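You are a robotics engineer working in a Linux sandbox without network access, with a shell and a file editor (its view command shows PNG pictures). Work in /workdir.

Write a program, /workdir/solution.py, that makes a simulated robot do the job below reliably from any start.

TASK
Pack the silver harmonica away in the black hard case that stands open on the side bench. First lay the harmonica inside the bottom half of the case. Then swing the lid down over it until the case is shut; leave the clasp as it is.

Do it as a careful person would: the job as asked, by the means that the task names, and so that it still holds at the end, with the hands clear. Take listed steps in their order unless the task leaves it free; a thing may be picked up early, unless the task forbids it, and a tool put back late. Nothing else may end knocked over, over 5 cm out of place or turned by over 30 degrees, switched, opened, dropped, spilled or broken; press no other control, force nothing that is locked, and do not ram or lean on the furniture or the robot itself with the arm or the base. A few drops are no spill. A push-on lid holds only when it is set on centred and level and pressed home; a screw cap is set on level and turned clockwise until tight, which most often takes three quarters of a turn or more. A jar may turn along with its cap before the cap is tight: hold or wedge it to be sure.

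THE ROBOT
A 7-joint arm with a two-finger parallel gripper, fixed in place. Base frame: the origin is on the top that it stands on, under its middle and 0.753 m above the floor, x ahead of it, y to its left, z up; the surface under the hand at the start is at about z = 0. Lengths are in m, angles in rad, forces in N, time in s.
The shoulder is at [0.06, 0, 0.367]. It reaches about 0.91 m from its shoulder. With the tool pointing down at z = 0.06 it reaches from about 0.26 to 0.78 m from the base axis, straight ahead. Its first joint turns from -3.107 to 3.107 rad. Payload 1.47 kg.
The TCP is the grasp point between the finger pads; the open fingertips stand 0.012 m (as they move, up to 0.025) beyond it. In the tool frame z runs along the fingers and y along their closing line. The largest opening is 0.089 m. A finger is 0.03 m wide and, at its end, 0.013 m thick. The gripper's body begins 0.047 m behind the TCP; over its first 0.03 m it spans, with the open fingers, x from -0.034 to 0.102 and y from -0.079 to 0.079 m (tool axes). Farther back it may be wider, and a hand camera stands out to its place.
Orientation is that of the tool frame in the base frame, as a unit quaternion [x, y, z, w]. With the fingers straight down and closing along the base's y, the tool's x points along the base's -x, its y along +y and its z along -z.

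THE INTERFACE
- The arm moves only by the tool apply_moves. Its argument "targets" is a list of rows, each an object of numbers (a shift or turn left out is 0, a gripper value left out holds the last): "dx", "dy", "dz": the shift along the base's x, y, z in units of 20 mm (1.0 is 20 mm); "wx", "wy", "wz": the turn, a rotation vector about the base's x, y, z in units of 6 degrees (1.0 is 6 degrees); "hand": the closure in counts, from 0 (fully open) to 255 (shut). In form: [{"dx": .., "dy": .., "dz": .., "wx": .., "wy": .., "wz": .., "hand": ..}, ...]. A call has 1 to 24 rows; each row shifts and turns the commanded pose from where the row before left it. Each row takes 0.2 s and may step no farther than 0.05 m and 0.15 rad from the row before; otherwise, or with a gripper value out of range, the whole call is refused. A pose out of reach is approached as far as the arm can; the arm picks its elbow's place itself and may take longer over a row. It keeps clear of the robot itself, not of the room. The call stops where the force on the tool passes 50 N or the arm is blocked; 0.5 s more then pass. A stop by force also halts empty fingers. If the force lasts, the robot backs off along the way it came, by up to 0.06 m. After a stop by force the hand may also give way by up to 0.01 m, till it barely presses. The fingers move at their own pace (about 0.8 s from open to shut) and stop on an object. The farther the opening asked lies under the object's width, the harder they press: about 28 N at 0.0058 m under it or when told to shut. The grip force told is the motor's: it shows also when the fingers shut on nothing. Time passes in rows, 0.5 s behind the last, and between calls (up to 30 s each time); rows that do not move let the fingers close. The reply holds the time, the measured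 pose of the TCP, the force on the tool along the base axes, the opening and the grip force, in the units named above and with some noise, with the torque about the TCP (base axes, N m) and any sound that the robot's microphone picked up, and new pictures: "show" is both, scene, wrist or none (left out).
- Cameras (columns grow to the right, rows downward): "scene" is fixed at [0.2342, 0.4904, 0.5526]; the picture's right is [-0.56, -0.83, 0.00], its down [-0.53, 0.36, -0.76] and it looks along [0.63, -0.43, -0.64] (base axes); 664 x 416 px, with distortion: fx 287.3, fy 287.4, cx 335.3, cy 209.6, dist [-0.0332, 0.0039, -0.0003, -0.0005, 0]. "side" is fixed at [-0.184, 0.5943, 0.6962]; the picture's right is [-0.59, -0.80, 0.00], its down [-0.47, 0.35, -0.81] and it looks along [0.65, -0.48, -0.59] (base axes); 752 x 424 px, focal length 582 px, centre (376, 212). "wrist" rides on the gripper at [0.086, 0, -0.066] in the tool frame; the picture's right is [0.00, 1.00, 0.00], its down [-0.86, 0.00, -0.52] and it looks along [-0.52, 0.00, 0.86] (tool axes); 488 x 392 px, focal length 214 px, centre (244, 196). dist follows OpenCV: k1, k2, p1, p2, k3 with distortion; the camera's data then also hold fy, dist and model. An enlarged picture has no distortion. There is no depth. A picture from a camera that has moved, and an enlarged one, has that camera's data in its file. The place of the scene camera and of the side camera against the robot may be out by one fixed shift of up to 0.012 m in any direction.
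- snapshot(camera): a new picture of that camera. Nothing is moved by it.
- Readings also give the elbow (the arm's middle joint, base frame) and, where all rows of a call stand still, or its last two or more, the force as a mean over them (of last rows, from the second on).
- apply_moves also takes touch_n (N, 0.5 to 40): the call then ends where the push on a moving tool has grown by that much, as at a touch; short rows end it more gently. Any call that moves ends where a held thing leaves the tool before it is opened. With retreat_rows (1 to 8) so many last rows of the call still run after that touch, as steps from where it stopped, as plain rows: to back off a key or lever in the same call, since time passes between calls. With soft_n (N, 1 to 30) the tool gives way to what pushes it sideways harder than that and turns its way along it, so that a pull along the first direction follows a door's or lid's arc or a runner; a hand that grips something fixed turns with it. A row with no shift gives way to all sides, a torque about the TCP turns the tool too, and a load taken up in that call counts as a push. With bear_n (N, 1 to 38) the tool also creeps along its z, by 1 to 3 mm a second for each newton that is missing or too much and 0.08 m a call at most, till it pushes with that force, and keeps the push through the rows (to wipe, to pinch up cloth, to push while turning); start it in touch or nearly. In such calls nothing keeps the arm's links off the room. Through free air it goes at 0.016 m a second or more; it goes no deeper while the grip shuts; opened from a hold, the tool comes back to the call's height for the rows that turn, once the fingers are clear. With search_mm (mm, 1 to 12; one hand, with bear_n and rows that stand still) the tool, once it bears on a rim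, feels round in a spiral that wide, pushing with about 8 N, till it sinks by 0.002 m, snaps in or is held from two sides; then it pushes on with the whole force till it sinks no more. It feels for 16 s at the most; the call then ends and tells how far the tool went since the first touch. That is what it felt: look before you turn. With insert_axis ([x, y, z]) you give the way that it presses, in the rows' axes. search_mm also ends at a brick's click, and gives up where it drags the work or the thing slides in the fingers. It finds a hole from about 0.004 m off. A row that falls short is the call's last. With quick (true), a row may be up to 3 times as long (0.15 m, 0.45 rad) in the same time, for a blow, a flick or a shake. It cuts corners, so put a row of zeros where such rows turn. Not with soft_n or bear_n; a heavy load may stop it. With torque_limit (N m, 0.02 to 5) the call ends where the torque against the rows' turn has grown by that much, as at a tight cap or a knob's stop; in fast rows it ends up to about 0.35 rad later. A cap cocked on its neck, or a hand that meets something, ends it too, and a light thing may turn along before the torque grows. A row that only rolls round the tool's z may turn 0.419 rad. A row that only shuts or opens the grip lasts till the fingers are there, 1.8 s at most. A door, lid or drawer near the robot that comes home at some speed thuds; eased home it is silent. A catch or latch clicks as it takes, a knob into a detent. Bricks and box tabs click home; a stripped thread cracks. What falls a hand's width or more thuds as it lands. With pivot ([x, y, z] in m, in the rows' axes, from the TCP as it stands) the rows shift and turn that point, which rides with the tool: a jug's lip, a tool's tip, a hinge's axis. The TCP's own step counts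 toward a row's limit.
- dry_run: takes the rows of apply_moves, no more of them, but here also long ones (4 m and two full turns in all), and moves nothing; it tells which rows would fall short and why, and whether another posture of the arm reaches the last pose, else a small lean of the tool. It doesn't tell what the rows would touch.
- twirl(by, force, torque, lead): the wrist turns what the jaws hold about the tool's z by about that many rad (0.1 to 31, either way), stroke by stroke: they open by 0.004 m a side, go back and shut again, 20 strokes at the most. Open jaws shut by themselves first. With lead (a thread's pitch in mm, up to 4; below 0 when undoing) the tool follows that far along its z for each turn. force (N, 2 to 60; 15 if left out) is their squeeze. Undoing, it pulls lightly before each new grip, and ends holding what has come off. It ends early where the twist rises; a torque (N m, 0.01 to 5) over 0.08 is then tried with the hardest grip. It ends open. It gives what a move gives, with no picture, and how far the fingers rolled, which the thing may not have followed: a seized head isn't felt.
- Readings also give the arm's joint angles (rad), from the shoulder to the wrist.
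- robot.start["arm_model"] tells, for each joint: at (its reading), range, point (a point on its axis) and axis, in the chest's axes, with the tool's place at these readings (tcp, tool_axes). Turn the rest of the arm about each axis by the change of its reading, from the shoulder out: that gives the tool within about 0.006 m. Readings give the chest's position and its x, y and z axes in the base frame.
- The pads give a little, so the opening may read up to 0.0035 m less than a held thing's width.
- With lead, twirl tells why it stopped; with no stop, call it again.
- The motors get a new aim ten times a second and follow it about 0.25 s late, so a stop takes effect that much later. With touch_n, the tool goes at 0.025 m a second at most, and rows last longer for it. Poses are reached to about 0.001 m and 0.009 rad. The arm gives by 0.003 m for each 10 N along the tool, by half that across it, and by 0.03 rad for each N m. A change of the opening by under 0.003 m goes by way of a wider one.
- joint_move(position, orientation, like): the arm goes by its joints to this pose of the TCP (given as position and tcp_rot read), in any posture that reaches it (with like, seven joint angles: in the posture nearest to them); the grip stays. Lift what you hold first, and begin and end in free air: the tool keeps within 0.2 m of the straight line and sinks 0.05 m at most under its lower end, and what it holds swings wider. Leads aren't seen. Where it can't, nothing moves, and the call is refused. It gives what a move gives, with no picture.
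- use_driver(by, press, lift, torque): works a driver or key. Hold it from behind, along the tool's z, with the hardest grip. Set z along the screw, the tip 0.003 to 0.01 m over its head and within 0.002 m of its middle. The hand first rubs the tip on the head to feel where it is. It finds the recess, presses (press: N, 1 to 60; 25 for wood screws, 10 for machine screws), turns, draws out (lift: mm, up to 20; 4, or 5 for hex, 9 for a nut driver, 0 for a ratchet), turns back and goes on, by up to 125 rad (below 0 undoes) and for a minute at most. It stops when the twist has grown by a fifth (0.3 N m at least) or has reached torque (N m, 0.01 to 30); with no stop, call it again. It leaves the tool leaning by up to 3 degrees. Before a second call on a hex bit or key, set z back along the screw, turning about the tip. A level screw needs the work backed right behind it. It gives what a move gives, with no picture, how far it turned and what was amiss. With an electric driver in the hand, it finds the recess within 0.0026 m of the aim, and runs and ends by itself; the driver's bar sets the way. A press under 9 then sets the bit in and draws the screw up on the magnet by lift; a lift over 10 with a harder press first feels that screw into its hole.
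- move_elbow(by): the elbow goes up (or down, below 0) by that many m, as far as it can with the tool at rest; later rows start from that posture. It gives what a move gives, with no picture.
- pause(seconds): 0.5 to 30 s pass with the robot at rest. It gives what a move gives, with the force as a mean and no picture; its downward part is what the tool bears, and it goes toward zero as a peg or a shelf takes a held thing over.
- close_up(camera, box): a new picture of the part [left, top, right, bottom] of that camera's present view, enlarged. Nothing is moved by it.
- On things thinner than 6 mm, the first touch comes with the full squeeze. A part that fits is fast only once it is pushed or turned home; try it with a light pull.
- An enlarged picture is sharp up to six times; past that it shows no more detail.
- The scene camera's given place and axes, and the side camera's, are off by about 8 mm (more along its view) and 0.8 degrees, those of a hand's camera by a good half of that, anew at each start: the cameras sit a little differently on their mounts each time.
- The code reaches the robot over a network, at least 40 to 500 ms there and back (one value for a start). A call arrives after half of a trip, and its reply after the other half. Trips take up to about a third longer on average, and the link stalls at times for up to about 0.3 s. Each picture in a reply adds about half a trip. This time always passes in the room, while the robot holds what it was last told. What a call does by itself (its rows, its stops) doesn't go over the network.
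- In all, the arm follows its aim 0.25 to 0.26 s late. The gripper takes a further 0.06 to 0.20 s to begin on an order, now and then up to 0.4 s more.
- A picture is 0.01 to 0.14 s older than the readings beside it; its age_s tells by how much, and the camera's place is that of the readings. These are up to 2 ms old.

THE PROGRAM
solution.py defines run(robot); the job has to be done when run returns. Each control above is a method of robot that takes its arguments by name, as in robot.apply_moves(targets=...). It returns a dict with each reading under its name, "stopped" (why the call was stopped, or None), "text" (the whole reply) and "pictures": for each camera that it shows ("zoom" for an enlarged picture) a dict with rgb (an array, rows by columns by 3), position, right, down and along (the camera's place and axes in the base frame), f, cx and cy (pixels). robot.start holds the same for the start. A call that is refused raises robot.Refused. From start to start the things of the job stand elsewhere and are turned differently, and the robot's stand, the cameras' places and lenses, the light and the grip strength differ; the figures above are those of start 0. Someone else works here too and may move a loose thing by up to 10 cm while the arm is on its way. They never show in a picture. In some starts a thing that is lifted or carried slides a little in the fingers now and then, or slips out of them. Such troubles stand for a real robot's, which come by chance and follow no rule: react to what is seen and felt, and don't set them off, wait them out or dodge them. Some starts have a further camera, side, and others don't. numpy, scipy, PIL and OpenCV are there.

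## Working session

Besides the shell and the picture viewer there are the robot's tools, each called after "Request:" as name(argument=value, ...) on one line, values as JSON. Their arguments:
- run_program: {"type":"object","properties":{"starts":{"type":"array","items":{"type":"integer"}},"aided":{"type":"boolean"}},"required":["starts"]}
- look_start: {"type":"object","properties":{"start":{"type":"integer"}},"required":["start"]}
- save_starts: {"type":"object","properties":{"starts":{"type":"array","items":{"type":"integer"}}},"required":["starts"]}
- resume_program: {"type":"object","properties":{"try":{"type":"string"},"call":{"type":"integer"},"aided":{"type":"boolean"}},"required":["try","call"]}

Start 0 reads:
clock: 0.0
position: [0.3716, 0.1238, 0.3897]
tcp_rot: [0.0, 1.0, 0.0, 0.0]
contact_force: [-0.2, -1.4, 0.5]
wrist_torque: [-0.01, -0.02, 0.01]
grip_width: 0.0889
finger_force: 0.1
joint angles: [1.185, -0.632, -0.621, 2.307, -0.358, 1.384, -2.412]
elbow: [0.0373, -0.1404, 0.6284]
chest position: [0.0, -0.0001, 0.3671]
chest axes: [[1.0, 0.0002, 0.0], [-0.0002, 1.0, 0.0], [0.0, 0.0, 1.0]]
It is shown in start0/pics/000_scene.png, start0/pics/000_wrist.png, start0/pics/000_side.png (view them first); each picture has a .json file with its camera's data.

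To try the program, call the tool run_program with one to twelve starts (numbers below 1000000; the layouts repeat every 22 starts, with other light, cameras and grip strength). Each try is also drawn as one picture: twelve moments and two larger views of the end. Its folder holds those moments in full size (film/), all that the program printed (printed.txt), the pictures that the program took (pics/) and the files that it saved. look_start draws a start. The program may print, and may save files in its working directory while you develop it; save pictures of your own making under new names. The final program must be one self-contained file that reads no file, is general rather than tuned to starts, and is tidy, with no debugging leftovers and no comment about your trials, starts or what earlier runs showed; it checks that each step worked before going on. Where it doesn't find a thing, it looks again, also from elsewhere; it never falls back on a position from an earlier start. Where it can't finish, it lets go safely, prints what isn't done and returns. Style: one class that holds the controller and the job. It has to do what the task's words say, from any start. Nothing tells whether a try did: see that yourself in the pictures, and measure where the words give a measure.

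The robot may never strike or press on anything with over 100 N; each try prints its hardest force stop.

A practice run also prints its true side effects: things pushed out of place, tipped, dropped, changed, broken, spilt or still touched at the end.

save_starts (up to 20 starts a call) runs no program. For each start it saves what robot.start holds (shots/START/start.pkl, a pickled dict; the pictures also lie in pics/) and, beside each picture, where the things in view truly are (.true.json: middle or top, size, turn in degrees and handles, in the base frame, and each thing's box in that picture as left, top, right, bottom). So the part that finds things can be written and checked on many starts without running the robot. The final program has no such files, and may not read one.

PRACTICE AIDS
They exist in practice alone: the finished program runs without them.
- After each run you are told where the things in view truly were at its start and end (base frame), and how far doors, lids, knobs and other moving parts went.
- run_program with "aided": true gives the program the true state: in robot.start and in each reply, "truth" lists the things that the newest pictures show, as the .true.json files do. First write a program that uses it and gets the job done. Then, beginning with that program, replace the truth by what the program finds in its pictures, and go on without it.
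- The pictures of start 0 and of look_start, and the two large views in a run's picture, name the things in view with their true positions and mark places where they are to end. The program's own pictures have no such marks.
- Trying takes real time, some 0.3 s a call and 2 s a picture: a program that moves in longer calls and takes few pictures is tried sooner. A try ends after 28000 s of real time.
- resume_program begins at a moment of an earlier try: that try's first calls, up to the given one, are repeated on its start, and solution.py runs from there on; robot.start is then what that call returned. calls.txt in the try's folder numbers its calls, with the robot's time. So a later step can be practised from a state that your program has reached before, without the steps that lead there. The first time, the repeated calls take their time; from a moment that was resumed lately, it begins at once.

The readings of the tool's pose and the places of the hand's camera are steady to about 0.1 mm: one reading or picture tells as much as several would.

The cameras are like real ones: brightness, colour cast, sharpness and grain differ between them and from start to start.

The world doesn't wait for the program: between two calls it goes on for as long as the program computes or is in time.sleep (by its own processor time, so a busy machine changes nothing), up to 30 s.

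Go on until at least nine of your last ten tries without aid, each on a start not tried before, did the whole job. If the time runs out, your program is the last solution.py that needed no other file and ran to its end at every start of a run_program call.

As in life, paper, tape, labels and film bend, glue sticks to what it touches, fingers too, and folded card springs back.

```bash
cd /workdir; ls -laR . | head -50; for f in start0/pics/*.json; do echo $f; cat $f; echo; done; nproc; python3 -V
```

```text
.:
total 16
drwxr-xr-x  4 agent agent 4096 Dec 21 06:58 .
drwxr-xr-x 22 root  root  4096 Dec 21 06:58 ..
drwxr-xr-x  2 agent agent 4096 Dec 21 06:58 pics
drwxr-xr-x  3 agent agent 4096 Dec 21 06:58 start0

./pics:
total 8
drwxr-xr-x 2 agent agent 4096 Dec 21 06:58 .
drwxr-xr-x 4 agent agent 4096 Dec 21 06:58 ..

./start0:
total 12
drwxr-xr-x 3 agent agent 4096 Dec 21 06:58 .
drwxr-xr-x 4 agent agent 4096 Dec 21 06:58 ..
drwxr-xr-x 2 agent agent 4096 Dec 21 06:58 pics

./start0/pics:
total 1056
drwxr-xr-x 2 agent agent   4096 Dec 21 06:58 .
drwxr-xr-x 3 agent agent   4096 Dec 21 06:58 ..
-rw-r--r-- 1 agent agent    279 Jan  1  1970 000_scene.json
-rw-r--r-- 1 agent agent 385404 Jan  1  1970 000_scene.png
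-rw-r--r-- 1 agent agent    199 Jan  1  1970 000_side.json
-rw-r--r-- 1 agent agent 404026 Jan  1  1970 000_side.png
-rw-r--r-- 1 agent agent    194 Jan  1  1970 000_wrist.json
-rw-r--r-- 1 agent agent 265042 Jan  1  1970 000_wrist.png
start0/pics/000_scene.json
{"position": [0.2342, 0.4904, 0.5526], "right": [-0.5623, -0.8269, 0.0], "down": [-0.5327, 0.3622, -0.7649], "along": [0.6325, -0.4301, -0.6442], "f": 287.3, "cx": 335.3, "cy": 209.6, "fy": 287.4, "dist": [-0.0332, 0.0039, -0.0003, -0.0005, 0], "model": "radial", "age_s": 0.016}
start0/pics/000_side.json
{"position": [-0.184, 0.5943, 0.6962], "right": [-0.5936, -0.8047, 0.0], "down": [-0.4729, 0.3488, -0.8092], "along": [0.6512, -0.4803, -0.5876], "f": 582.5, "cx": 376.0, "cy": 212.0, "age_s": 0.035}
start0/pics/000_wrist.json
{"position": [0.285, 0.1249, 0.4557], "right": [-0.0013, 1.0, 0.0012], "down": [0.8557, 0.0005, 0.5175], "along": [0.5175, 0.0016, -0.8557], "f": 214.4, "cx": 244.0, "cy": 196.0, "age_s": 0.035}
2
Python 3.13.15
```

View /workdir/start0/pics/000_scene.png

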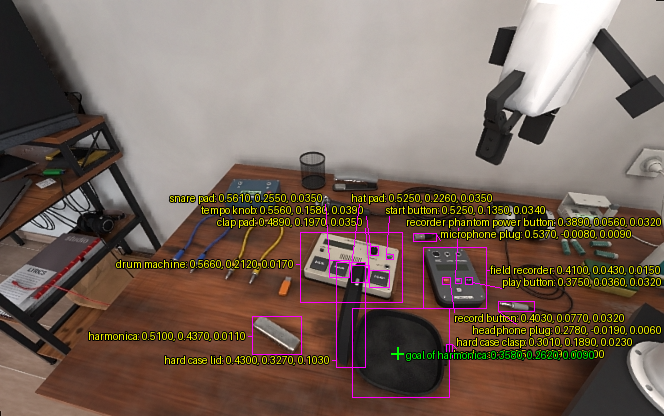

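View /workdir/start0/pics/000_wrist.png

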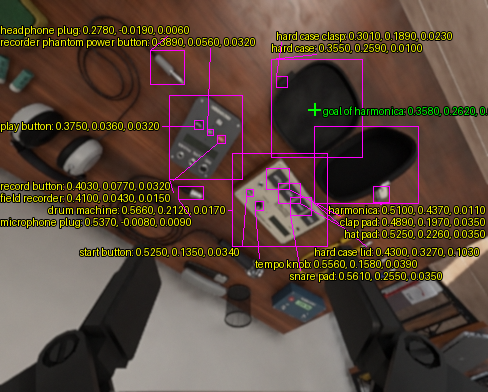

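View /workdir/start0/pics/000_side.png

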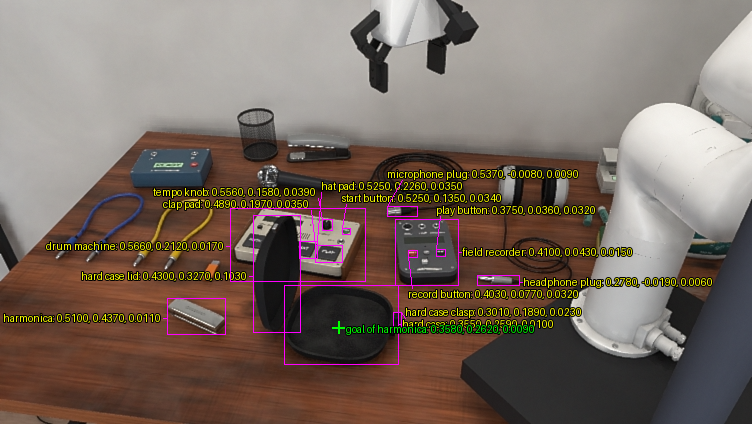

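Request:
save_starts(starts=[0,1,2,3,4,5,6,7,8,9,10,11,12,13,14,15,16,17,18,19])

```text
shots/0: start.pkl, pics/000_scene.true.json, pics/000_wrist.true.json, pics/000_side.true.json
shots/1: start.pkl, pics/000_scene.true.json, pics/000_wrist.true.json, pics/000_side.true.json
shots/2: start.pkl, pics/000_scene.true.json, pics/000_wrist.true.json, pics/000_side.true.json
shots/3: start.pkl, pics/000_scene.true.json, pics/000_wrist.true.json, pics/000_side.true.json
shots/4: start.pkl, pics/000_scene.true.json, pics/000_wrist.true.json, pics/000_side.true.json
shots/5: start.pkl, pics/000_scene.true.json, pics/000_wrist.true.json, pics/000_side.true.json
shots/6: start.pkl, pics/000_scene.true.json, pics/000_wrist.true.json, pics/000_side.true.json
shots/7: start.pkl, pics/000_scene.true.json, pics/000_wrist.true.json, pics/000_side.true.json
shots/8: start.pkl, pics/000_scene.true.json, pics/000_wrist.true.json, pics/000_side.true.json
shots/9: start.pkl, pics/000_scene.true.json, pics/000_wrist.true.json, pics/000_side.true.json
shots/10: start.pkl, pics/000_scene.true.json, pics/000_wrist.true.json, pics/000_side.true.json
shots/11: start.pkl, pics/000_scene.true.json, pics/000_wrist.true.json, pics/000_side.true.json
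shots/12: start.pkl, pics/000_scene.true.json, pics/000_wrist.true.json, pics/000_side.true.json
shots/13: start.pkl, pics/000_scene.true.json, pics/000_wrist.true.json, pics/000_side.true.json
shots/14: start.pkl, pics/000_scene.true.json, pics/000_wrist.true.json, pics/000_side.true.json
shots/15: start.pkl, pics/000_scene.true.json, pics/000_wrist.true.json, pics/000_side.true.json
shots/16: start.pkl, pics/000_scene.true.json, pics/000_wrist.true.json, pics/000_side.true.json
shots/17: start.pkl, pics/000_scene.true.json, pics/000_wrist.true.json, pics/000_side.true.json
shots/18: start.pkl, pics/000_scene.true.json, pics/000_wrist.true.json, pics/000_side.true.json
shots/19: start.pkl, pics/000_scene.true.json, pics/000_wrist.true.json, pics/000_side.true.json
```

```bash
cd /workdir; ls shots/0 shots/0/pics; cat shots/0/pics/000_scene.true.json; echo; python3 -c "
import pickle
s=pickle.load(open('shots/0/start.pkl','rb'))
for k,v in s.items():
    if k=='pictures':
        for c,p in v.items(): print(c,{a:(b.shape if a=='rgb' else b) for a,b in p.items()})
    else: print(k,v)
"; pip list 2>/dev/null
```

```text
shots/0:
pics
start.pkl

shots/0/pics:
000_scene.json
000_scene.png
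000_scene.true.json
000_side.json
000_side.png
000_side.true.json
000_wrist.json
000_wrist.png
000_wrist.true.json
{"time_s": 0.0, "things": [{"name": "harmonica", "centre": [0.51, 0.437, 0.011], "size": [0.102, 0.028, 0.021], "yaw": -155.0, "tilt": 0, "foot_top_z": [0.0, 0.021], "box": [252, 316, 301, 354]}, {"name": "hard case", "centre": [0.355, 0.259, 0.01], "size": [0.152, 0.172, 0.02], "yaw": -48.0, "tilt": 0, "foot_top_z": [0.0, 0.02], "box": [352, 308, 449, 397]}, {"name": "hard case lid", "centre": [0.43, 0.327, 0.103], "handles": [[0.424, 0.321, 0.184]], "moves": "turns", "axis": [-0.67, 0.74, 0.0], "pivot": [0.419, 0.317, 0.02], "now": 90.0, "shut_open": [0.0, 110.0], "box": [336, 262, 365, 367]}, {"name": "record button", "centre": [0.403, 0.077, 0.032], "handles": [[0.403, 0.077, 0.033]], "moves": "slides", "axis": [0.0, 0.0, -1.0], "now": -0.0, "shut_open": [0.0, 0.002], "box": [442, 277, 450, 284]}, {"name": "recorder phantom power button", "centre": [0.389, 0.056, 0.032], "handles": [[0.389, 0.056, 0.033]], "moves": "slides", "axis": [0.0, 0.0, -1.0], "now": -0.0, "shut_open": [0.0, 0.002], "box": [455, 278, 461, 283]}, {"name": "play button", "centre": [0.375, 0.036, 0.032], "handles": [[0.375, 0.036, 0.033]], "moves": "slides", "axis": [0.0, 0.0, -1.0], "now": -0.0, "shut_open": [0.0, 0.002], "box": [465, 277, 472, 284]}, {"name": "hard case clasp", "centre": [0.301, 0.189, 0.023], "handles": [[0.3, 0.188, 0.02]], "moves": "slides", "axis": [0.67, -0.74, 0.0], "now": 0.016, "shut_open": [0.0, 0.016], "box": [446, 344, 452, 357]}, {"name": "clap pad", "centre": [0.489, 0.197, 0.035], "handles": [[0.489, 0.197, 0.037]], "moves": "slides", "axis": [0.0, 0.0, -1.0], "now": -0.0, "shut_open": [0.0, 0.002], "box": [369, 270, 389, 287]}, {"name": "field recorder",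 "centre": [0.41, 0.043, 0.015], "size": [0.1, 0.15, 0.03], "yaw": -124.0, "tilt": 0, "foot_top_z": [0.0, 0.03], "box": [423, 247, 486, 308]}, {"name": "start button", "centre": [0.525, 0.135, 0.034], "handles": [[0.525, 0.135, 0.035]], "moves": "slides", "axis": [0.0, 0.0, -1.0], "now": -0.0, "shut_open": [0.0, 0.002], "box": [386, 254, 393, 259]}, {"name": "tempo knob", "centre": [0.556, 0.158, 0.039], "handles": [[0.556, 0.158, 0.04]], "moves": "turns", "axis": [0.0, 0.0, -1.0], "pivot": [0.556, 0.158, 0.032], "now": 135.0, "shut_open": [0.0, 270.0], "box": [370, 246, 378, 255]}, {"name": "hat pad", "centre": [0.525, 0.226, 0.035], "handles": [[0.525, 0.226, 0.037]], "moves": "slides", "axis": [0.0, 0.0, -1.0], "now": -0.0, "shut_open": [0.0, 0.002], "box": [351, 265, 368, 282]}, {"name": "headphone plug", "centre": [0.278, -0.019, 0.006], "size": [0.014, 0.014, 0.034], "yaw": 45.0, "tilt": 91, "foot_top_z": [-0.001, 0.014], "box": [498, 301, 534, 311]}, {"name": "snare pad", "centre": [0.561, 0.255, 0.035], "handles": [[0.561, 0.255, 0.037]], "moves": "slides", "axis": [0.0, 0.0, -1.0], "now": -0.0, "shut_open": [0.0, 0.002], "box": [329, 260, 349, 277]}, {"name": "drum machine", "centre": [0.566, 0.212, 0.017], "size": [0.216, 0.13, 0.034], "yaw": -141.0, "tilt": 0, "foot_top_z": [0.0, 0.034], "box": [300, 232, 402, 302]}, {"name": "microphone plug", "centre": [0.537, -0.008, 0.009], "size": [0.018, 0.018, 0.034], "yaw": 15.0, "tilt": 92, "foot_top_z": [-0.001, 0.018], "box": [413, 233, 436, 241]}]}
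stopped None
text clock: 0.0
position: [0.3716, 0.1238, 0.3897]
tcp_rot: [0.0, 1.0, 0.0, 0.0]
contact_force: [-0.2, -1.4, 0.5]
wrist_torque: [-0.01, -0.02, 0.01]
grip_width: 0.0889
finger_force: 0.1
joint angles: [1.185, -0.632, -0.621, 2.307, -0.358, 1.384, -2.412]
elbow: [0.0373, -0.1404, 0.6284]
chest position: [0.0, -0.0001, 0.3671]
chest axes: [[1.0, 0.0002, 0.0], [-0.0002, 1.0, 0.0], [0.0, 0.0, 1.0]]
clock 0.0
position [0.3716, 0.1238, 0.3897]
tcp_rot [0.0, 1.0, 0.0, 0.0]
contact_force [-0.2, -1.4, 0.5]
wrist_torque [-0.01, -0.02, 0.01]
grip_width 0.0889
finger_force 0.1
joint angles [1.185, -0.632, -0.621, 2.307, -0.358, 1.384, -2.412]
elbow [0.0373, -0.1404, 0.6284]
chest position [0.0, -0.0001, 0.3671]
chest axes [[1.0, 0.0002, 0.0], [-0.0002, 1.0, 0.0], [0.0, 0.0, 1.0]]
scene {'position': array([0.2342, 0.4904, 0.5526]), 'right': array([-0.5623, -0.8269,  0.    ]), 'down': array([-0.5327,  0.3622, -0.7649]), 'along': array([ 0.6325, -0.4301, -0.6442]), 'f': 287.3, 'cx': 335.3, 'cy': 209.6, 'fy': 287.4, 'dist': array([-0.0332,  0.0039, -0.0003, -0.0005,  0.    ]), 'model': 'radial', 'age_s': 0.016, 'rgb': (416, 664, 3)}
wrist {'position': array([0.285 , 0.1249, 0.4557]), 'right': array([-0.0013,  1.    ,  0.0012]), 'down': array([8.557e-01, 5.000e-04, 5.175e-01]), 'along': array([ 0.5175,  0.0016, -0.8557]), 'f': 214.4, 'cx': 244.0, 'cy': 196.0, 'age_s': 0.035, 'rgb': (392, 488, 3)}
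side {'position': array([-0.184 ,  0.5943,  0.6962]), 'right': array([-0.5936, -0.8047,  0.    ]), 'down': array([-0.4729,  0.3488, -0.8092]), 'along': array([ 0.6512, -0.4803, -0.5876]), 'f': 582.5, 'cx': 376.0, 'cy': 212.0, 'age_s': 0.035, 'rgb': (424, 752, 3)}
arm_model {'at': [1.18455, -0.63251, -0.62134, 2.3068, -0.35762, 1.38474, -2.4117], 'range': [[-3.05433, 3.05433], [-2.02458, 2.05949], [-3.05433, 3.05433], [-0.05236, 3.15905], [-3.05433, 3.05433], [-1.65806, 3.10669], [-3.05433, 3.05433]], 'point': [[0.06, 0.0, 0.0], [0.06, 0.0, 0.0], [-0.0053, -0.1605, 0.2363], [0.036, -0.1401, 0.2616], [0.3149, 0.0731, 0.2695], [0.3149, 0.0731, 0.2695], [0.3716, 0.1238, 0.1725]], 'axis': [[0.0, 0.0, 1.0], [-0.9263, 0.3768, 0.0], [-0.2228, -0.5476, 0.8065], [-0.5763, 0.7412, 0.3441], [0.7323, 0.6553, -0.1852], [-0.6669, 0.7452, 0.0001], [-0.0002, 0.0, -1.0]], 'slides': [False, False, False, False, False, False, False], 'tcp': [0.3715, 0.1238, 0.0227], 'tool_axes': [[-1.0, -0.0001, 0.0002], [-0.0001, 1.0, 0.0], [-0.0002, 0.0, -1.0]]}
```

Request:
save_starts(starts=[20,21,22,23,24,25,26,27,28,29,30,31,32,33,34,35,36,37,38,39])

```text
shots/20: start.pkl, pics/000_scene.true.json, pics/000_wrist.true.json, pics/000_side.true.json
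shots/21: start.pkl, pics/000_scene.true.json, pics/000_wrist.true.json, pics/000_side.true.json
shots/22: start.pkl, pics/000_scene.true.json, pics/000_wrist.true.json, pics/000_side.true.json
shots/23: start.pkl, pics/000_scene.true.json, pics/000_wrist.true.json, pics/000_side.true.json
shots/24: start.pkl, pics/000_scene.true.json, pics/000_wrist.true.json, pics/000_side.true.json
shots/25: start.pkl, pics/000_scene.true.json, pics/000_wrist.true.json, pics/000_side.true.json
shots/26: start.pkl, pics/000_scene.true.json, pics/000_wrist.true.json, pics/000_side.true.json
shots/27: start.pkl, pics/000_scene.true.json, pics/000_wrist.true.json, pics/000_side.true.json
shots/28: start.pkl, pics/000_scene.true.json, pics/000_wrist.true.json, pics/000_side.true.json
shots/29: start.pkl, pics/000_scene.true.json, pics/000_wrist.true.json, pics/000_side.true.json
shots/30: start.pkl, pics/000_scene.true.json, pics/000_wrist.true.json, pics/000_side.true.json
shots/31: start.pkl, pics/000_scene.true.json, pics/000_wrist.true.json, pics/000_side.true.json
shots/32: start.pkl, pics/000_scene.true.json, pics/000_wrist.true.json, pics/000_side.true.json
shots/33: start.pkl, pics/000_scene.true.json, pics/000_wrist.true.json, pics/000_side.true.json
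shots/34: start.pkl, pics/000_scene.true.json, pics/000_wrist.true.json, pics/000_side.true.json
shots/35: start.pkl, pics/000_scene.true.json, pics/000_wrist.true.json, pics/000_side.true.json
shots/36: start.pkl, pics/000_scene.true.json, pics/000_wrist.true.json, pics/000_side.true.json
shots/37: start.pkl, pics/000_scene.true.json, pics/000_wrist.true.json, pics/000_side.true.json
shots/38: start.pkl, pics/000_scene.true.json, pics/000_wrist.true.json, pics/000_side.true.json
shots/39: start.pkl, pics/000_scene.true.json, pics/000_wrist.true.json, pics/000_side.true.json
```

```bash
cd /workdir; cat > tab.py <<'E'
import json,glob,pickle,numpy as np
def truth(s):
    d={}
    for f in glob.glob(f'shots/{s}/pics/*.true.json'):
        for t in json.load(open(f))['things']: d[t['name']]=t
    return d
if __name__=='__main__':
  for s in range(40):
    d=truth(s); st=pickle.load(open(f'shots/{s}/start.pkl','rb'))
    h=d.get('harmonica'); c=d['hard case']; l=d['hard case lid']
    print(s,'H',h and (h['centre'],h['size'],h['yaw']),'C',c['centre'],c['size'],c['yaw'],'L',l['pivot'],l['axis'],l['now'],l['shut_open'],l['handles'],'tcp',st['position'])
  for s in range(22): print(s,[k for k in truth(s)])
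E
python3 tab.py
```

```text
0 H ([0.51, 0.437, 0.011], [0.102, 0.028, 0.021], -155.0) C [0.355, 0.259, 0.01] [0.152, 0.172, 0.02] -48.0 L [0.419, 0.317, 0.02] [-0.67, 0.74, 0.0] 90.0 [0.0, 110.0] [[0.424, 0.321, 0.184]] tcp [0.3716, 0.1238, 0.3897]
1 H ([0.526, 0.54, 0.011], [0.102, 0.028, 0.021], -138.0) C [0.198, 0.343, 0.01] [0.152, 0.172, 0.02] 52.0 L [0.13, 0.396, 0.02] [-0.61, -0.79, 0.0] 90.0 [0.0, 110.0] [[0.125, 0.4, 0.184]] tcp [0.1168, 0.5028, 0.4114]
2 H ([0.554, 0.381, 0.011], [0.102, 0.028, 0.021], 59.0) C [0.364, 0.305, 0.01] [0.152, 0.172, 0.02] -31.0 L [0.409, 0.379, 0.02] [-0.85, 0.52, 0.0] 90.0 [0.0, 110.0] [[0.412, 0.384, 0.184]] tcp [0.4167, 0.0718, 0.3394]
3 H ([0.371, 0.377, 0.011], [0.102, 0.028, 0.021], -56.0) C [0.296, 0.234, 0.01] [0.152, 0.172, 0.02] 40.0 L [0.241, 0.3, 0.02] [-0.76, -0.64, 0.0] 90.0 [0.0, 110.0] [[0.237, 0.304, 0.184]] tcp [0.4083, 0.3441, 0.3538]
4 H ([0.437, 0.526, 0.011], [0.102, 0.028, 0.021], -35.0) C [0.278, 0.188, 0.01] [0.152, 0.172, 0.02] 37.0 L [0.226, 0.257, 0.02] [-0.8, -0.6, 0.0] 90.0 [0.0, 110.0] [[0.222, 0.262, 0.184]] tcp [0.1582, 0.3931, 0.4129]
5 H ([0.533, 0.625, 0.011], [0.102, 0.028, 0.021], -96.0) C [0.356, 0.285, 0.01] [0.152, 0.172, 0.02] 127.0 L [0.287, 0.233, 0.02] [0.6, -0.8, 0.0] 90.0 [0.0, 110.0] [[0.282, 0.23, 0.184]] tcp [0.0306, 0.4982, 0.3373]
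6 H ([0.489, 0.399, 0.011], [0.102, 0.028, 0.021], 61.0) C [0.194, 0.272, 0.01] [0.152, 0.172, 0.02] 36.0 L [0.143, 0.342, 0.02] [-0.81, -0.59, 0.0] 90.0 [0.0, 110.0] [[0.139, 0.347, 0.184]] tcp [0.444, 0.2966, 0.3296]
7 H ([0.554, 0.586, 0.011], [0.102, 0.028, 0.021], 98.0) C [0.28, 0.333, 0.01] [0.152, 0.172, 0.02] -41.0 L [0.337, 0.398, 0.02] [-0.76, 0.65, 0.0] 90.0 [0.0, 110.0] [[0.341, 0.403, 0.184]] tcp [0.4737, 0.2299, 0.3839]
8 H ([0.452, 0.443, 0.011], [0.102, 0.028, 0.021], 39.0) C [0.357, 0.287, 0.01] [0.152, 0.172, 0.02] -63.0 L [0.434, 0.327, 0.02] [-0.46, 0.89, 0.0] 90.0 [0.0, 110.0] [[0.44, 0.33, 0.184]] tcp [0.3797, 0.3047, 0.386]
9 H ([0.421, 0.463, 0.011], [0.102, 0.028, 0.021], -50.0) C [0.238, 0.317, 0.01] [0.152, 0.172, 0.02] -130.0 L [0.305, 0.262, 0.02] [0.64, 0.77, 0.0] 90.0 [0.0, 110.0] [[0.31, 0.258, 0.184]] tcp [-0.0494, 0.3948, 0.3279]
10 H ([0.481, 0.634, 0.011], [0.102, 0.028, 0.021], -155.0) C [0.3, 0.343, 0.01] [0.152, 0.172, 0.02] -15.0 L [0.322, 0.427, 0.02] [-0.97, 0.26, 0.0] 90.0 [0.0, 110.0] [[0.324, 0.433, 0.184]] tcp [0.2018, 0.4697, 0.3355]
11 H ([0.474, 0.423, 0.011], [0.102, 0.028, 0.021], 58.0) C [0.234, 0.253, 0.01] [0.152, 0.172, 0.02] 32.0 L [0.188, 0.327, 0.02] [-0.85, -0.52, 0.0] 90.0 [0.0, 110.0] [[0.185, 0.332, 0.184]] tcp [0.4033, 0.227, 0.392]
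12 H ([0.56, -0.573, 0.011], [0.102, 0.028, 0.021], 81.0) C [0.204, -0.175, 0.01] [0.152, 0.172, 0.02] 169.0 L [0.187, -0.26, 0.02] [0.98, -0.19, 0.0] 90.0 [0.0, 110.0] [[0.186, -0.266, 0.184]] tcp [0.2387, -0.3875, 0.4001]
13 H ([0.407, 0.491, 0.011], [0.102, 0.028, 0.021], 135.0) C [0.274, 0.195, 0.01] [0.152, 0.172, 0.02] -128.0 L [0.342, 0.142, 0.02] [0.62, 0.79, 0.0] 90.0 [0.0, 110.0] [[0.346, 0.138, 0.184]] tcp [0.3657, 0.1395, 0.3825]
14 H ([0.479, 0.367, 0.011], [0.102, 0.028, 0.021], 42.0) C [0.202, 0.248, 0.01] [0.152, 0.172, 0.02] -116.0 L [0.28, 0.21, 0.02] [0.44, 0.9, 0.0] 90.0 [0.0, 110.0] [[0.285, 0.207, 0.184]] tcp [0.0807, 0.3593, 0.3615]
15 H ([0.591, 0.562, 0.011], [0.102, 0.028, 0.021], 101.0) C [0.4, 0.351, 0.01] [0.152, 0.172, 0.02] -126.0 L [0.47, 0.3, 0.02] [0.59, 0.81, 0.0] 90.0 [0.0, 110.0] [[0.475, 0.297, 0.184]] tcp [0.2738, 0.3626, 0.3372]
16 H ([0.755, -0.085, 0.011], [0.102, 0.028, 0.021], 7.0) C [0.261, -0.023, 0.01] [0.152, 0.172, 0.02] -31.0 L [0.305, 0.051, 0.02] [-0.86, 0.51, 0.0] 90.0 [0.0, 110.0] [[0.309, 0.056, 0.184]] tcp [0.3907, 0.0248, 0.41]
17 H ([0.891, -0.032, 0.011], [0.102, 0.028, 0.021], -20.0) C [0.364, 0.045, 0.01] [0.152, 0.172, 0.02] 78.0 L [0.28, 0.063, 0.02] [-0.21, -0.98, 0.0] 90.0 [0.0, 110.0] [[0.274, 0.064, 0.184]] tcp [0.4598, 0.0528, 0.3495]
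18 H ([0.585, 0.569, 0.011], [0.102, 0.028, 0.021], 82.0) C [0.273, 0.224, 0.01] [0.152, 0.172, 0.02] 130.0 L [0.207, 0.168, 0.02] [0.64, -0.77, 0.0] 90.0 [0.0, 110.0] [[0.202, 0.165, 0.184]] tcp [0.0324, 0.5062, 0.3575]
19 H ([0.577, 0.639, 0.011], [0.102, 0.028, 0.021], -120.0) C [0.293, 0.252, 0.01] [0.152, 0.172, 0.02] 63.0 L [0.216, 0.291, 0.02] [-0.46, -0.89, 0.0] 90.0 [0.0, 110.0] [[0.211, 0.294, 0.184]] tcp [0.4631, -0.0102, 0.3413]
20 H ([0.493, 0.605, 0.011], [0.102, 0.028, 0.021], 112.0) C [0.259, 0.315, 0.01] [0.152, 0.172, 0.02] -146.0 L [0.308, 0.243, 0.02] [0.83, 0.56, 0.0] 90.0 [0.0, 110.0] [[0.311, 0.238, 0.184]] tcp [0.4709, 0.2518, 0.4248]
21 H ([0.51, 0.543, 0.011], [0.102, 0.028, 0.021], 84.0) C [0.289, 0.293, 0.01] [0.152, 0.172, 0.02] -95.0 L [0.375, 0.285, 0.02] [0.09, 1.0, 0.0] 90.0 [0.0, 110.0] [[0.381, 0.284, 0.184]] tcp [-0.0061, 0.5056, 0.3297]
22 H ([0.51, 0.437, 0.011], [0.102, 0.028, 0.021], -155.0) C [0.355, 0.259, 0.01] [0.152, 0.172, 0.02] -48.0 L [0.419, 0.317, 0.02] [-0.67, 0.74, 0.0] 90.0 [0.0, 110.0] [[0.424, 0.321, 0.184]] tcp [0.4607, -0.0476, 0.3771]
23 H ([0.526, 0.54, 0.011], [0.102, 0.028, 0.021], -138.0) C [0.198, 0.343, 0.01] [0.152, 0.172, 0.02] 52.0 L [0.13, 0.396, 0.02] [-0.61, -0.79, 0.0] 90.0 [0.0, 110.0] [[0.125, 0.4, 0.184]] tcp [0.2563, 0.3818, 0.4004]
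24 H ([0.554, 0.381, 0.011], [0.102, 0.028, 0.021], 59.0) C [0.364, 0.305, 0.01] [0.152, 0.172, 0.02] -31.0 L [0.409, 0.379, 0.02] [-0.85, 0.52, 0.0] 90.0 [0.0, 110.0] [[0.412, 0.384, 0.184]] tcp [0.4565, 0.0756, 0.3401]
25 H ([0.371, 0.377, 0.011], [0.102, 0.028, 0.021], -56.0) C [0.296, 0.234, 0.01] [0.152, 0.172, 0.02] 40.0 L [0.241, 0.3, 0.02] [-0.76, -0.64, 0.0] 90.0 [0.0, 110.0] [[0.237, 0.304, 0.184]] tcp [0.3822, 0.3548, 0.4172]
26 H ([0.437, 0.526, 0.011], [0.102, 0.028, 0.021], -35.0) C [0.278, 0.188, 0.01] [0.152, 0.172, 0.02] 37.0 L [0.226, 0.257, 0.02] [-0.8, -0.6, 0.0] 90.0 [0.0, 110.0] [[0.222, 0.262, 0.184]] tcp [0.4184, 0.1271, 0.3419]
27 H ([0.533, 0.625, 0.011], [0.102, 0.028, 0.021], -96.0) C [0.356, 0.285, 0.01] [0.152, 0.172, 0.02] 127.0 L [0.287, 0.233, 0.02] [0.6, -0.8, 0.0] 90.0 [0.0, 110.0] [[0.282, 0.23, 0.184]] tcp [0.373, 0.1192, 0.3956]
28 H ([0.489, 0.399, 0.011], [0.102, 0.028, 0.021], 61.0) C [0.194, 0.272, 0.01] [0.152, 0.172, 0.02] 36.0 L [0.143, 0.342, 0.02] [-0.81, -0.59, 0.0] 90.0 [0.0, 110.0] [[0.139, 0.347, 0.184]] tcp [0.27, 0.4272, 0.3769]
29 H ([0.554, 0.586, 0.011], [0.102, 0.028, 0.021], 98.0) C [0.28, 0.333, 0.01] [0.152, 0.172, 0.02] -41.0 L [0.337, 0.398, 0.02] [-0.76, 0.65, 0.0] 90.0 [0.0, 110.0] [[0.341, 0.403, 0.184]] tcp [0.4122, 0.0706, 0.3214]
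30 H ([0.452, 0.443, 0.011], [0.102, 0.028, 0.021], 39.0) C [0.358, 0.287, 0.01] [0.152, 0.172, 0.02] -63.0 L [0.434, 0.327, 0.02] [-0.46, 0.89, 0.0] 90.0 [0.0, 110.0] [[0.44, 0.329, 0.184]] tcp [0.0696, 0.4084, 0.3823]
31 H ([0.421, 0.463, 0.011], [0.102, 0.028, 0.021], -50.0) C [0.238, 0.317, 0.01] [0.152, 0.172, 0.02] -130.0 L [0.305, 0.262, 0.02] [0.64, 0.77, 0.0] 90.0 [0.0, 110.0] [[0.31, 0.258, 0.184]] tcp [0.2717, 0.3839, 0.4119]
32 H ([0.481, 0.634, 0.011], [0.102, 0.028, 0.021], -155.0) C [0.3, 0.343, 0.01] [0.152, 0.172, 0.02] -15.0 L [0.323, 0.427, 0.02] [-0.97, 0.26, 0.0] 90.0 [0.0, 110.0] [[0.324, 0.432, 0.184]] tcp [0.3831, 0.2594, 0.3861]
33 H ([0.474, 0.423, 0.011], [0.102, 0.028, 0.021], 58.0) C [0.234, 0.253, 0.01] [0.152, 0.172, 0.02] 32.0 L [0.188, 0.327, 0.02] [-0.85, -0.52, 0.0] 90.0 [0.0, 110.0] [[0.185, 0.332, 0.184]] tcp [0.4069, 0.0369, 0.4189]
34 H ([0.56, -0.573, 0.011], [0.102, 0.028, 0.021], 81.0) C [0.204, -0.175, 0.01] [0.152, 0.172, 0.02] 169.0 L [0.187, -0.26, 0.02] [0.98, -0.19, 0.0] 90.0 [0.0, 110.0] [[0.186, -0.266, 0.184]] tcp [0.3572, -0.0582, 0.4141]
35 H ([0.407, 0.491, 0.011], [0.102, 0.028, 0.021], 135.0) C [0.274, 0.195, 0.01] [0.152, 0.172, 0.02] -128.0 L [0.342, 0.142, 0.02] [0.62, 0.79, 0.0] 90.0 [0.0, 110.0] [[0.346, 0.138, 0.184]] tcp [0.2298, 0.4188, 0.359]
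36 H ([0.479, 0.367, 0.011], [0.102, 0.028, 0.021], 42.0) C [0.202, 0.248, 0.01] [0.152, 0.172, 0.02] -116.0 L [0.28, 0.21, 0.02] [0.44, 0.9, 0.0] 90.0 [0.0, 110.0] [[0.285, 0.207, 0.184]] tcp [0.1315, 0.4333, 0.3587]
37 H ([0.591, 0.562, 0.011], [0.102, 0.028, 0.021], 101.0) C [0.4, 0.351, 0.01] [0.152, 0.172, 0.02] -126.0 L [0.47, 0.3, 0.02] [0.59, 0.81, 0.0] 90.0 [0.0, 110.0] [[0.475, 0.297, 0.184]] tcp [0.4462, 0.1231, 0.3197]
38 H ([0.755, -0.085, 0.011], [0.102, 0.028, 0.021], 7.0) C [0.261, -0.023, 0.01] [0.152, 0.172, 0.02] -31.0 L [0.306, 0.051, 0.02] [-0.86, 0.51, 0.0] 90.0 [0.0, 110.0] [[0.309, 0.056, 0.184]] tcp [0.4158, 0.203, 0.3216]
39 H ([0.891, -0.032, 0.011], [0.102, 0.028, 0.021], -20.0) C [0.364, 0.045, 0.01] [0.152, 0.172, 0.02] 78.0 L [0.28, 0.063, 0.02] [-0.21, -0.98, 0.0] 90.0 [0.0, 110.0] [[0.274, 0.064, 0.184]] tcp [0.3547, 0.3732, 0.422]
0 ['harmonica', 'hard case', 'hard case lid', 'record button', 'recorder phantom power button', 'play button', 'hard case clasp', 'clap pad', 'field recorder', 'start button', 'tempo knob', 'hat pad', 'headphone plug', 'snare pad', 'drum machine', 'microphone plug']
1 ['harmonica', 'hard case', 'hard case lid']
2 ['harmonica', 'hard case', 'hard case lid', 'play button', 'recorder phantom power button', 'record button', 'field recorder', 'start button', 'headphone plug', 'hard case clasp', 'clap pad', 'tempo knob', 'microphone plug', 'headphone lead', 'hat pad', 'drum machine']
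3 ['harmonica', 'hard case', 'hard case lid', 'hat pad', 'clap pad', 'snare pad', 'hard case clasp', 'kick pad', 'tempo knob', 'drum machine', 'start button', 'orange usb stick', 'record button', 'recorder power switch', 'recorder phantom power button', 'yellow jack plug']
4 ['harmonica', 'hard case', 'hard case lid']
5 ['harmonica', 'hard case', 'hard case lid']
6 ['harmonica', 'hard case', 'hard case lid', 'snare pad', 'hat pad', 'kick pad', 'clap pad', 'drum machine power switch', 'drum machine', 'tempo knob', 'orange usb stick', 'start button', 'hard case clasp', 'yellow jack plug', 'record button', 'recorder power switch']
7 ['harmonica', 'hard case', 'hard case lid', 'clap pad', 'hat pad', 'snare pad', 'tempo knob', 'start button', 'kick pad', 'drum machine', 'record button', 'recorder power switch', 'recorder phantom power button', 'play button', 'field recorder', 'orange usb stick']
8 ['harmonica', 'hard case', 'hard case lid', 'hard case clasp', 'recorder phantom power button', 'record button', 'play button', 'headphone plug', 'field recorder', 'clap pad']
9 ['harmonica', 'hard case', 'hard case lid', 'hard case clasp']
10 ['harmonica', 'hard case', 'hard case lid', 'hard case clasp']
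11 ['harmonica', 'hard case', 'hard case lid', 'clap pad', 'hat pad', 'hard case clasp', 'start button', 'record button', 'tempo knob', 'snare pad', 'recorder phantom power button', 'play button', 'drum machine', 'kick pad', 'field recorder']
12 ['harmonica', 'hard case', 'hard case lid', 'recorder power switch', 'clap pad', 'record button', 'recorder phantom power button', 'hat pad', 'play button', 'start button', 'tempo knob', 'field recorder', 'snare pad', 'drum machine', 'kick pad']
13 ['harmonica', 'hard case', 'hard case lid', 'record button', 'recorder phantom power button', 'play button', 'clap pad', 'field recorder', 'start button', 'hat pad', 'tempo knob', 'hard case clasp', 'snare pad', 'headphone plug', 'drum machine', 'microphone plug']
14 ['harmonica', 'hard case', 'hard case lid', 'hard case clasp']
15 ['harmonica', 'hard case', 'hard case lid', 'hard case clasp', 'clap pad', 'recorder power switch', 'record button', 'hat pad', 'recorder phantom power button', 'play button', 'snare pad']
16 ['harmonica', 'hard case', 'hard case lid', 'hard case clasp', 'clap pad']
17 ['harmonica', 'hard case', 'hard case lid', 'hard case clasp', 'recorder power switch', 'record button', 'clap pad', 'recorder phantom power button', 'play button', 'hat pad']
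18 ['harmonica', 'hard case', 'hard case lid']
19 ['harmonica', 'hard case', 'hard case lid', 'play button', 'recorder phantom power button', 'record button', 'recorder power switch', 'field recorder', 'microphone plug', 'silver headphones', 'headphone plug', 'start button', 'headphone lead', 'tempo knob', 'clap pad', 'microphone lead']
20 ['harmonica', 'hard case', 'hard case lid', 'snare pad', 'hat pad', 'kick pad', 'tempo knob', 'clap pad', 'start button', 'drum machine', 'orange usb stick']
21 ['harmonica', 'hard case', 'hard case lid', 'hard case clasp']
```

```bash
cd /workdir; python3 -c "
import pickle,cv2,numpy as np
for cam in ['scene','wrist','side']:
  for part,rng in enumerate([range(0,12),range(12,24)]):
    ims=[]
    for s in rng:
        st=pickle.load(open(f'shots/{s}/start.pkl','rb'))
        p=st['pictures'][cam]
        im=p['rgb'][:,:,::-1].copy()
        if cam=='scene': print(s,[(c,q['rgb'].shape[:2],q['f'],list(q['position'])) for c,q in st['pictures'].items()])
        im=cv2.resize(im,{'scene':(664,416),'wrist':(488,392),'side':(664,374)}[cam])
        cv2.putText(im,str(s),(5,25),0,1,(0,255,255),2)
        ims.append(im)
    n=4 if cam=='wrist' else 3
    cv2.imwrite(f'pics/m_{cam}{part}.png',np.vstack([np.hstack(ims[i:i+n]) for i in range(0,12,n)]))
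" | sed 's/np.float64//g'
```

```text
0 [('scene', (416, 664), 287.3, [(0.2342), (0.4904), (0.5526)]), ('wrist', (392, 488), 214.4, [(0.285), (0.1249), (0.4557)]), ('side', (424, 752), 582.5, [(-0.184), (0.5943), (0.6962)])]
1 [('scene', (416, 664), 253.5, [(0.395), (0.6353), (0.5507)]), ('wrist', (392, 488), 214.4, [(0.0328), (0.5026), (0.4722)]), ('side', (424, 752), 439.2, [(0.9618), (0.4202), (0.6489)])]
2 [('scene', (416, 664), 350.6, [(0.2178), (-0.48), (0.5569)]), ('wrist', (392, 488), 214.4, [(0.3293), (0.0714), (0.4055)]), ('side', (424, 752), 533.8, [(0.4907), (0.7161), (0.8197)])]
3 [('scene', (416, 664), 329.9, [(0.0622), (-0.6354), (0.5551)]), ('wrist', (392, 488), 214.4, [(0.3224), (0.3443), (0.42)]), ('side', (424, 752), 581.4, [(0.7892), (0.1125), (0.7327)])]
4 [('scene', (416, 664), 335.8, [(0.2139), (-0.4796), (0.5598)]), ('wrist', (392, 488), 214.4, [(0.0711), (0.3928), (0.479)]), ('side', (424, 752), 489.9, [(0.8676), (0.4247), (0.7642)])]
5 [('scene', (416, 664), 281.0, [(0.3941), (0.6436), (0.7064)]), ('wrist', (392, 488), 214.4, [(-0.055), (0.4984), (0.4034)]), ('side', (424, 752), 445.4, [(0.3569), (1.1165), (0.7078)])]
6 [('scene', (416, 664), 328.8, [(0.2264), (0.6344), (0.5522)]), ('wrist', (392, 488), 214.4, [(0.3584), (0.2972), (0.3955)]), ('side', (424, 752), 564.8, [(0.2938), (0.883), (0.7484)])]
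7 [('scene', (416, 664), 270.0, [(0.0587), (0.4851), (0.5526)]), ('wrist', (392, 488), 214.4, [(0.3873), (0.2288), (0.45)]), ('side', (424, 752), 549.5, [(0.1483), (1.0231), (0.671)])]
8 [('scene', (416, 664), 295.2, [(0.2334), (0.6397), (0.5522)]), ('wrist', (392, 488), 214.4, [(0.2926), (0.304), (0.4517)]), ('side', (424, 752), 582.5, [(-0.1822), (0.5286), (0.7409)])]
9 [('scene', (416, 664), 251.9, [(0.2123), (0.6369), (0.5506)]), ('wrist', (392, 488), 214.4, [(-0.1351), (0.3951), (0.394)]), ('side', (424, 752), 582.5, [(0.0281), (0.9326), (0.7212)])]
10 [('scene', (416, 664), 297.9, [(0.3927), (0.6475), (0.706)]), ('wrist', (392, 488), 214.4, [(0.1143), (0.4697), (0.4013)]), ('side', (424, 752), 582.5, [(0.7288), (0.1183), (0.8987)])]
11 [('scene', (416, 664), 345.5, [(0.2316), (0.6419), (0.7096)]), ('wrist', (392, 488), 214.4, [(0.3171), (0.2277), (0.4582)]), ('side', (424, 752), 582.5, [(0.6598), (0.9605), (1.0447)])]
12 [('scene', (416, 664), 276.3, [(0.0632), (-0.4904), (0.5516)]), ('wrist', (392, 488), 214.4, [(0.1515), (-0.388), (0.4657)]), ('side', (424, 752), 514.6, [(1.0384), (-0.2485), (0.7461)])]
13 [('scene', (416, 664), 288.9, [(0.2309), (0.636), (0.5532)]), ('wrist', (392, 488), 214.4, [(0.279), (0.1402), (0.4487)]), ('side', (424, 752), 546.7, [(-0.1593), (0.7556), (0.6597)])]
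14 [('scene', (416, 664), 342.5, [(0.3896), (0.6448), (0.7079)]), ('wrist', (392, 488), 214.4, [(-0.0049), (0.3588), (0.4271)]), ('side', (424, 752), 444.5, [(0.7655), (0.7161), (0.6166)])]
15 [('scene', (416, 664), 286.3, [(0.2344), (0.6467), (0.7102)]), ('wrist', (392, 488), 214.4, [(0.1879), (0.3617), (0.4032)]), ('side', (424, 752), 582.5, [(0.9067), (0.2757), (0.8376)])]
16 [('scene', (416, 664), 340.7, [(0.2305), (0.486), (0.7129)]), ('wrist', (392, 488), 214.4, [(0.3056), (0.0244), (0.4759)]), ('side', (424, 752), 415.0, [(1.0652), (-0.0008), (0.8066)])]
17 [('scene', (416, 664), 286.6, [(0.0557), (-0.4834), (0.553)]), ('wrist', (392, 488), 214.4, [(0.3729), (0.0536), (0.4154)]), ('side', (424, 752), 409.7, [(1.0494), (-0.2974), (0.8824)])]
18 [('scene', (416, 664), 241.3, [(0.3953), (0.4894), (0.7078)]), ('wrist', (392, 488), 214.4, [(-0.0546), (0.5068), (0.4235)]), ('side', (424, 752), 582.5, [(0.5342), (1.1047), (1.2084)])]
19 [('scene', (416, 664), 348.0, [(0.064), (0.6436), (0.7106)]), ('wrist', (392, 488), 214.4, [(0.3773), (-0.0099), (0.4072)]), ('side', (424, 752), 569.2, [(1.0951), (0.3508), (0.8759)])]
20 [('scene', (416, 664), 349.0, [(0.0593), (0.6364), (0.7117)]), ('wrist', (392, 488), 214.4, [(0.3845), (0.2528), (0.4907)]), ('side', (424, 752), 581.0, [(-0.1019), (0.8122), (0.7521)])]
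21 [('scene', (416, 664), 243.3, [(0.3963), (0.4894), (0.7076)]), ('wrist', (392, 488), 214.4, [(-0.0918), (0.5046), (0.3956)]), ('side', (424, 752), 519.4, [(0.7153), (0.2165), (0.8662)])]
22 [('scene', (416, 664), 246.6, [(0.219), (0.4901), (0.7069)]), ('wrist', (392, 488), 214.4, [(0.3735), (-0.0473), (0.4431)]), ('side', (424, 752), 578.0, [(-0.0954), (0.6411), (0.6669)])]
23 [('scene', (416, 664), 279.4, [(0.0557), (0.6368), (0.7098)]), ('wrist', (392, 488), 214.4, [(0.1695), (0.3827), (0.4666)]), ('side', (424, 752), 582.5, [(-0.2358), (0.6268), (0.8309)])]
```

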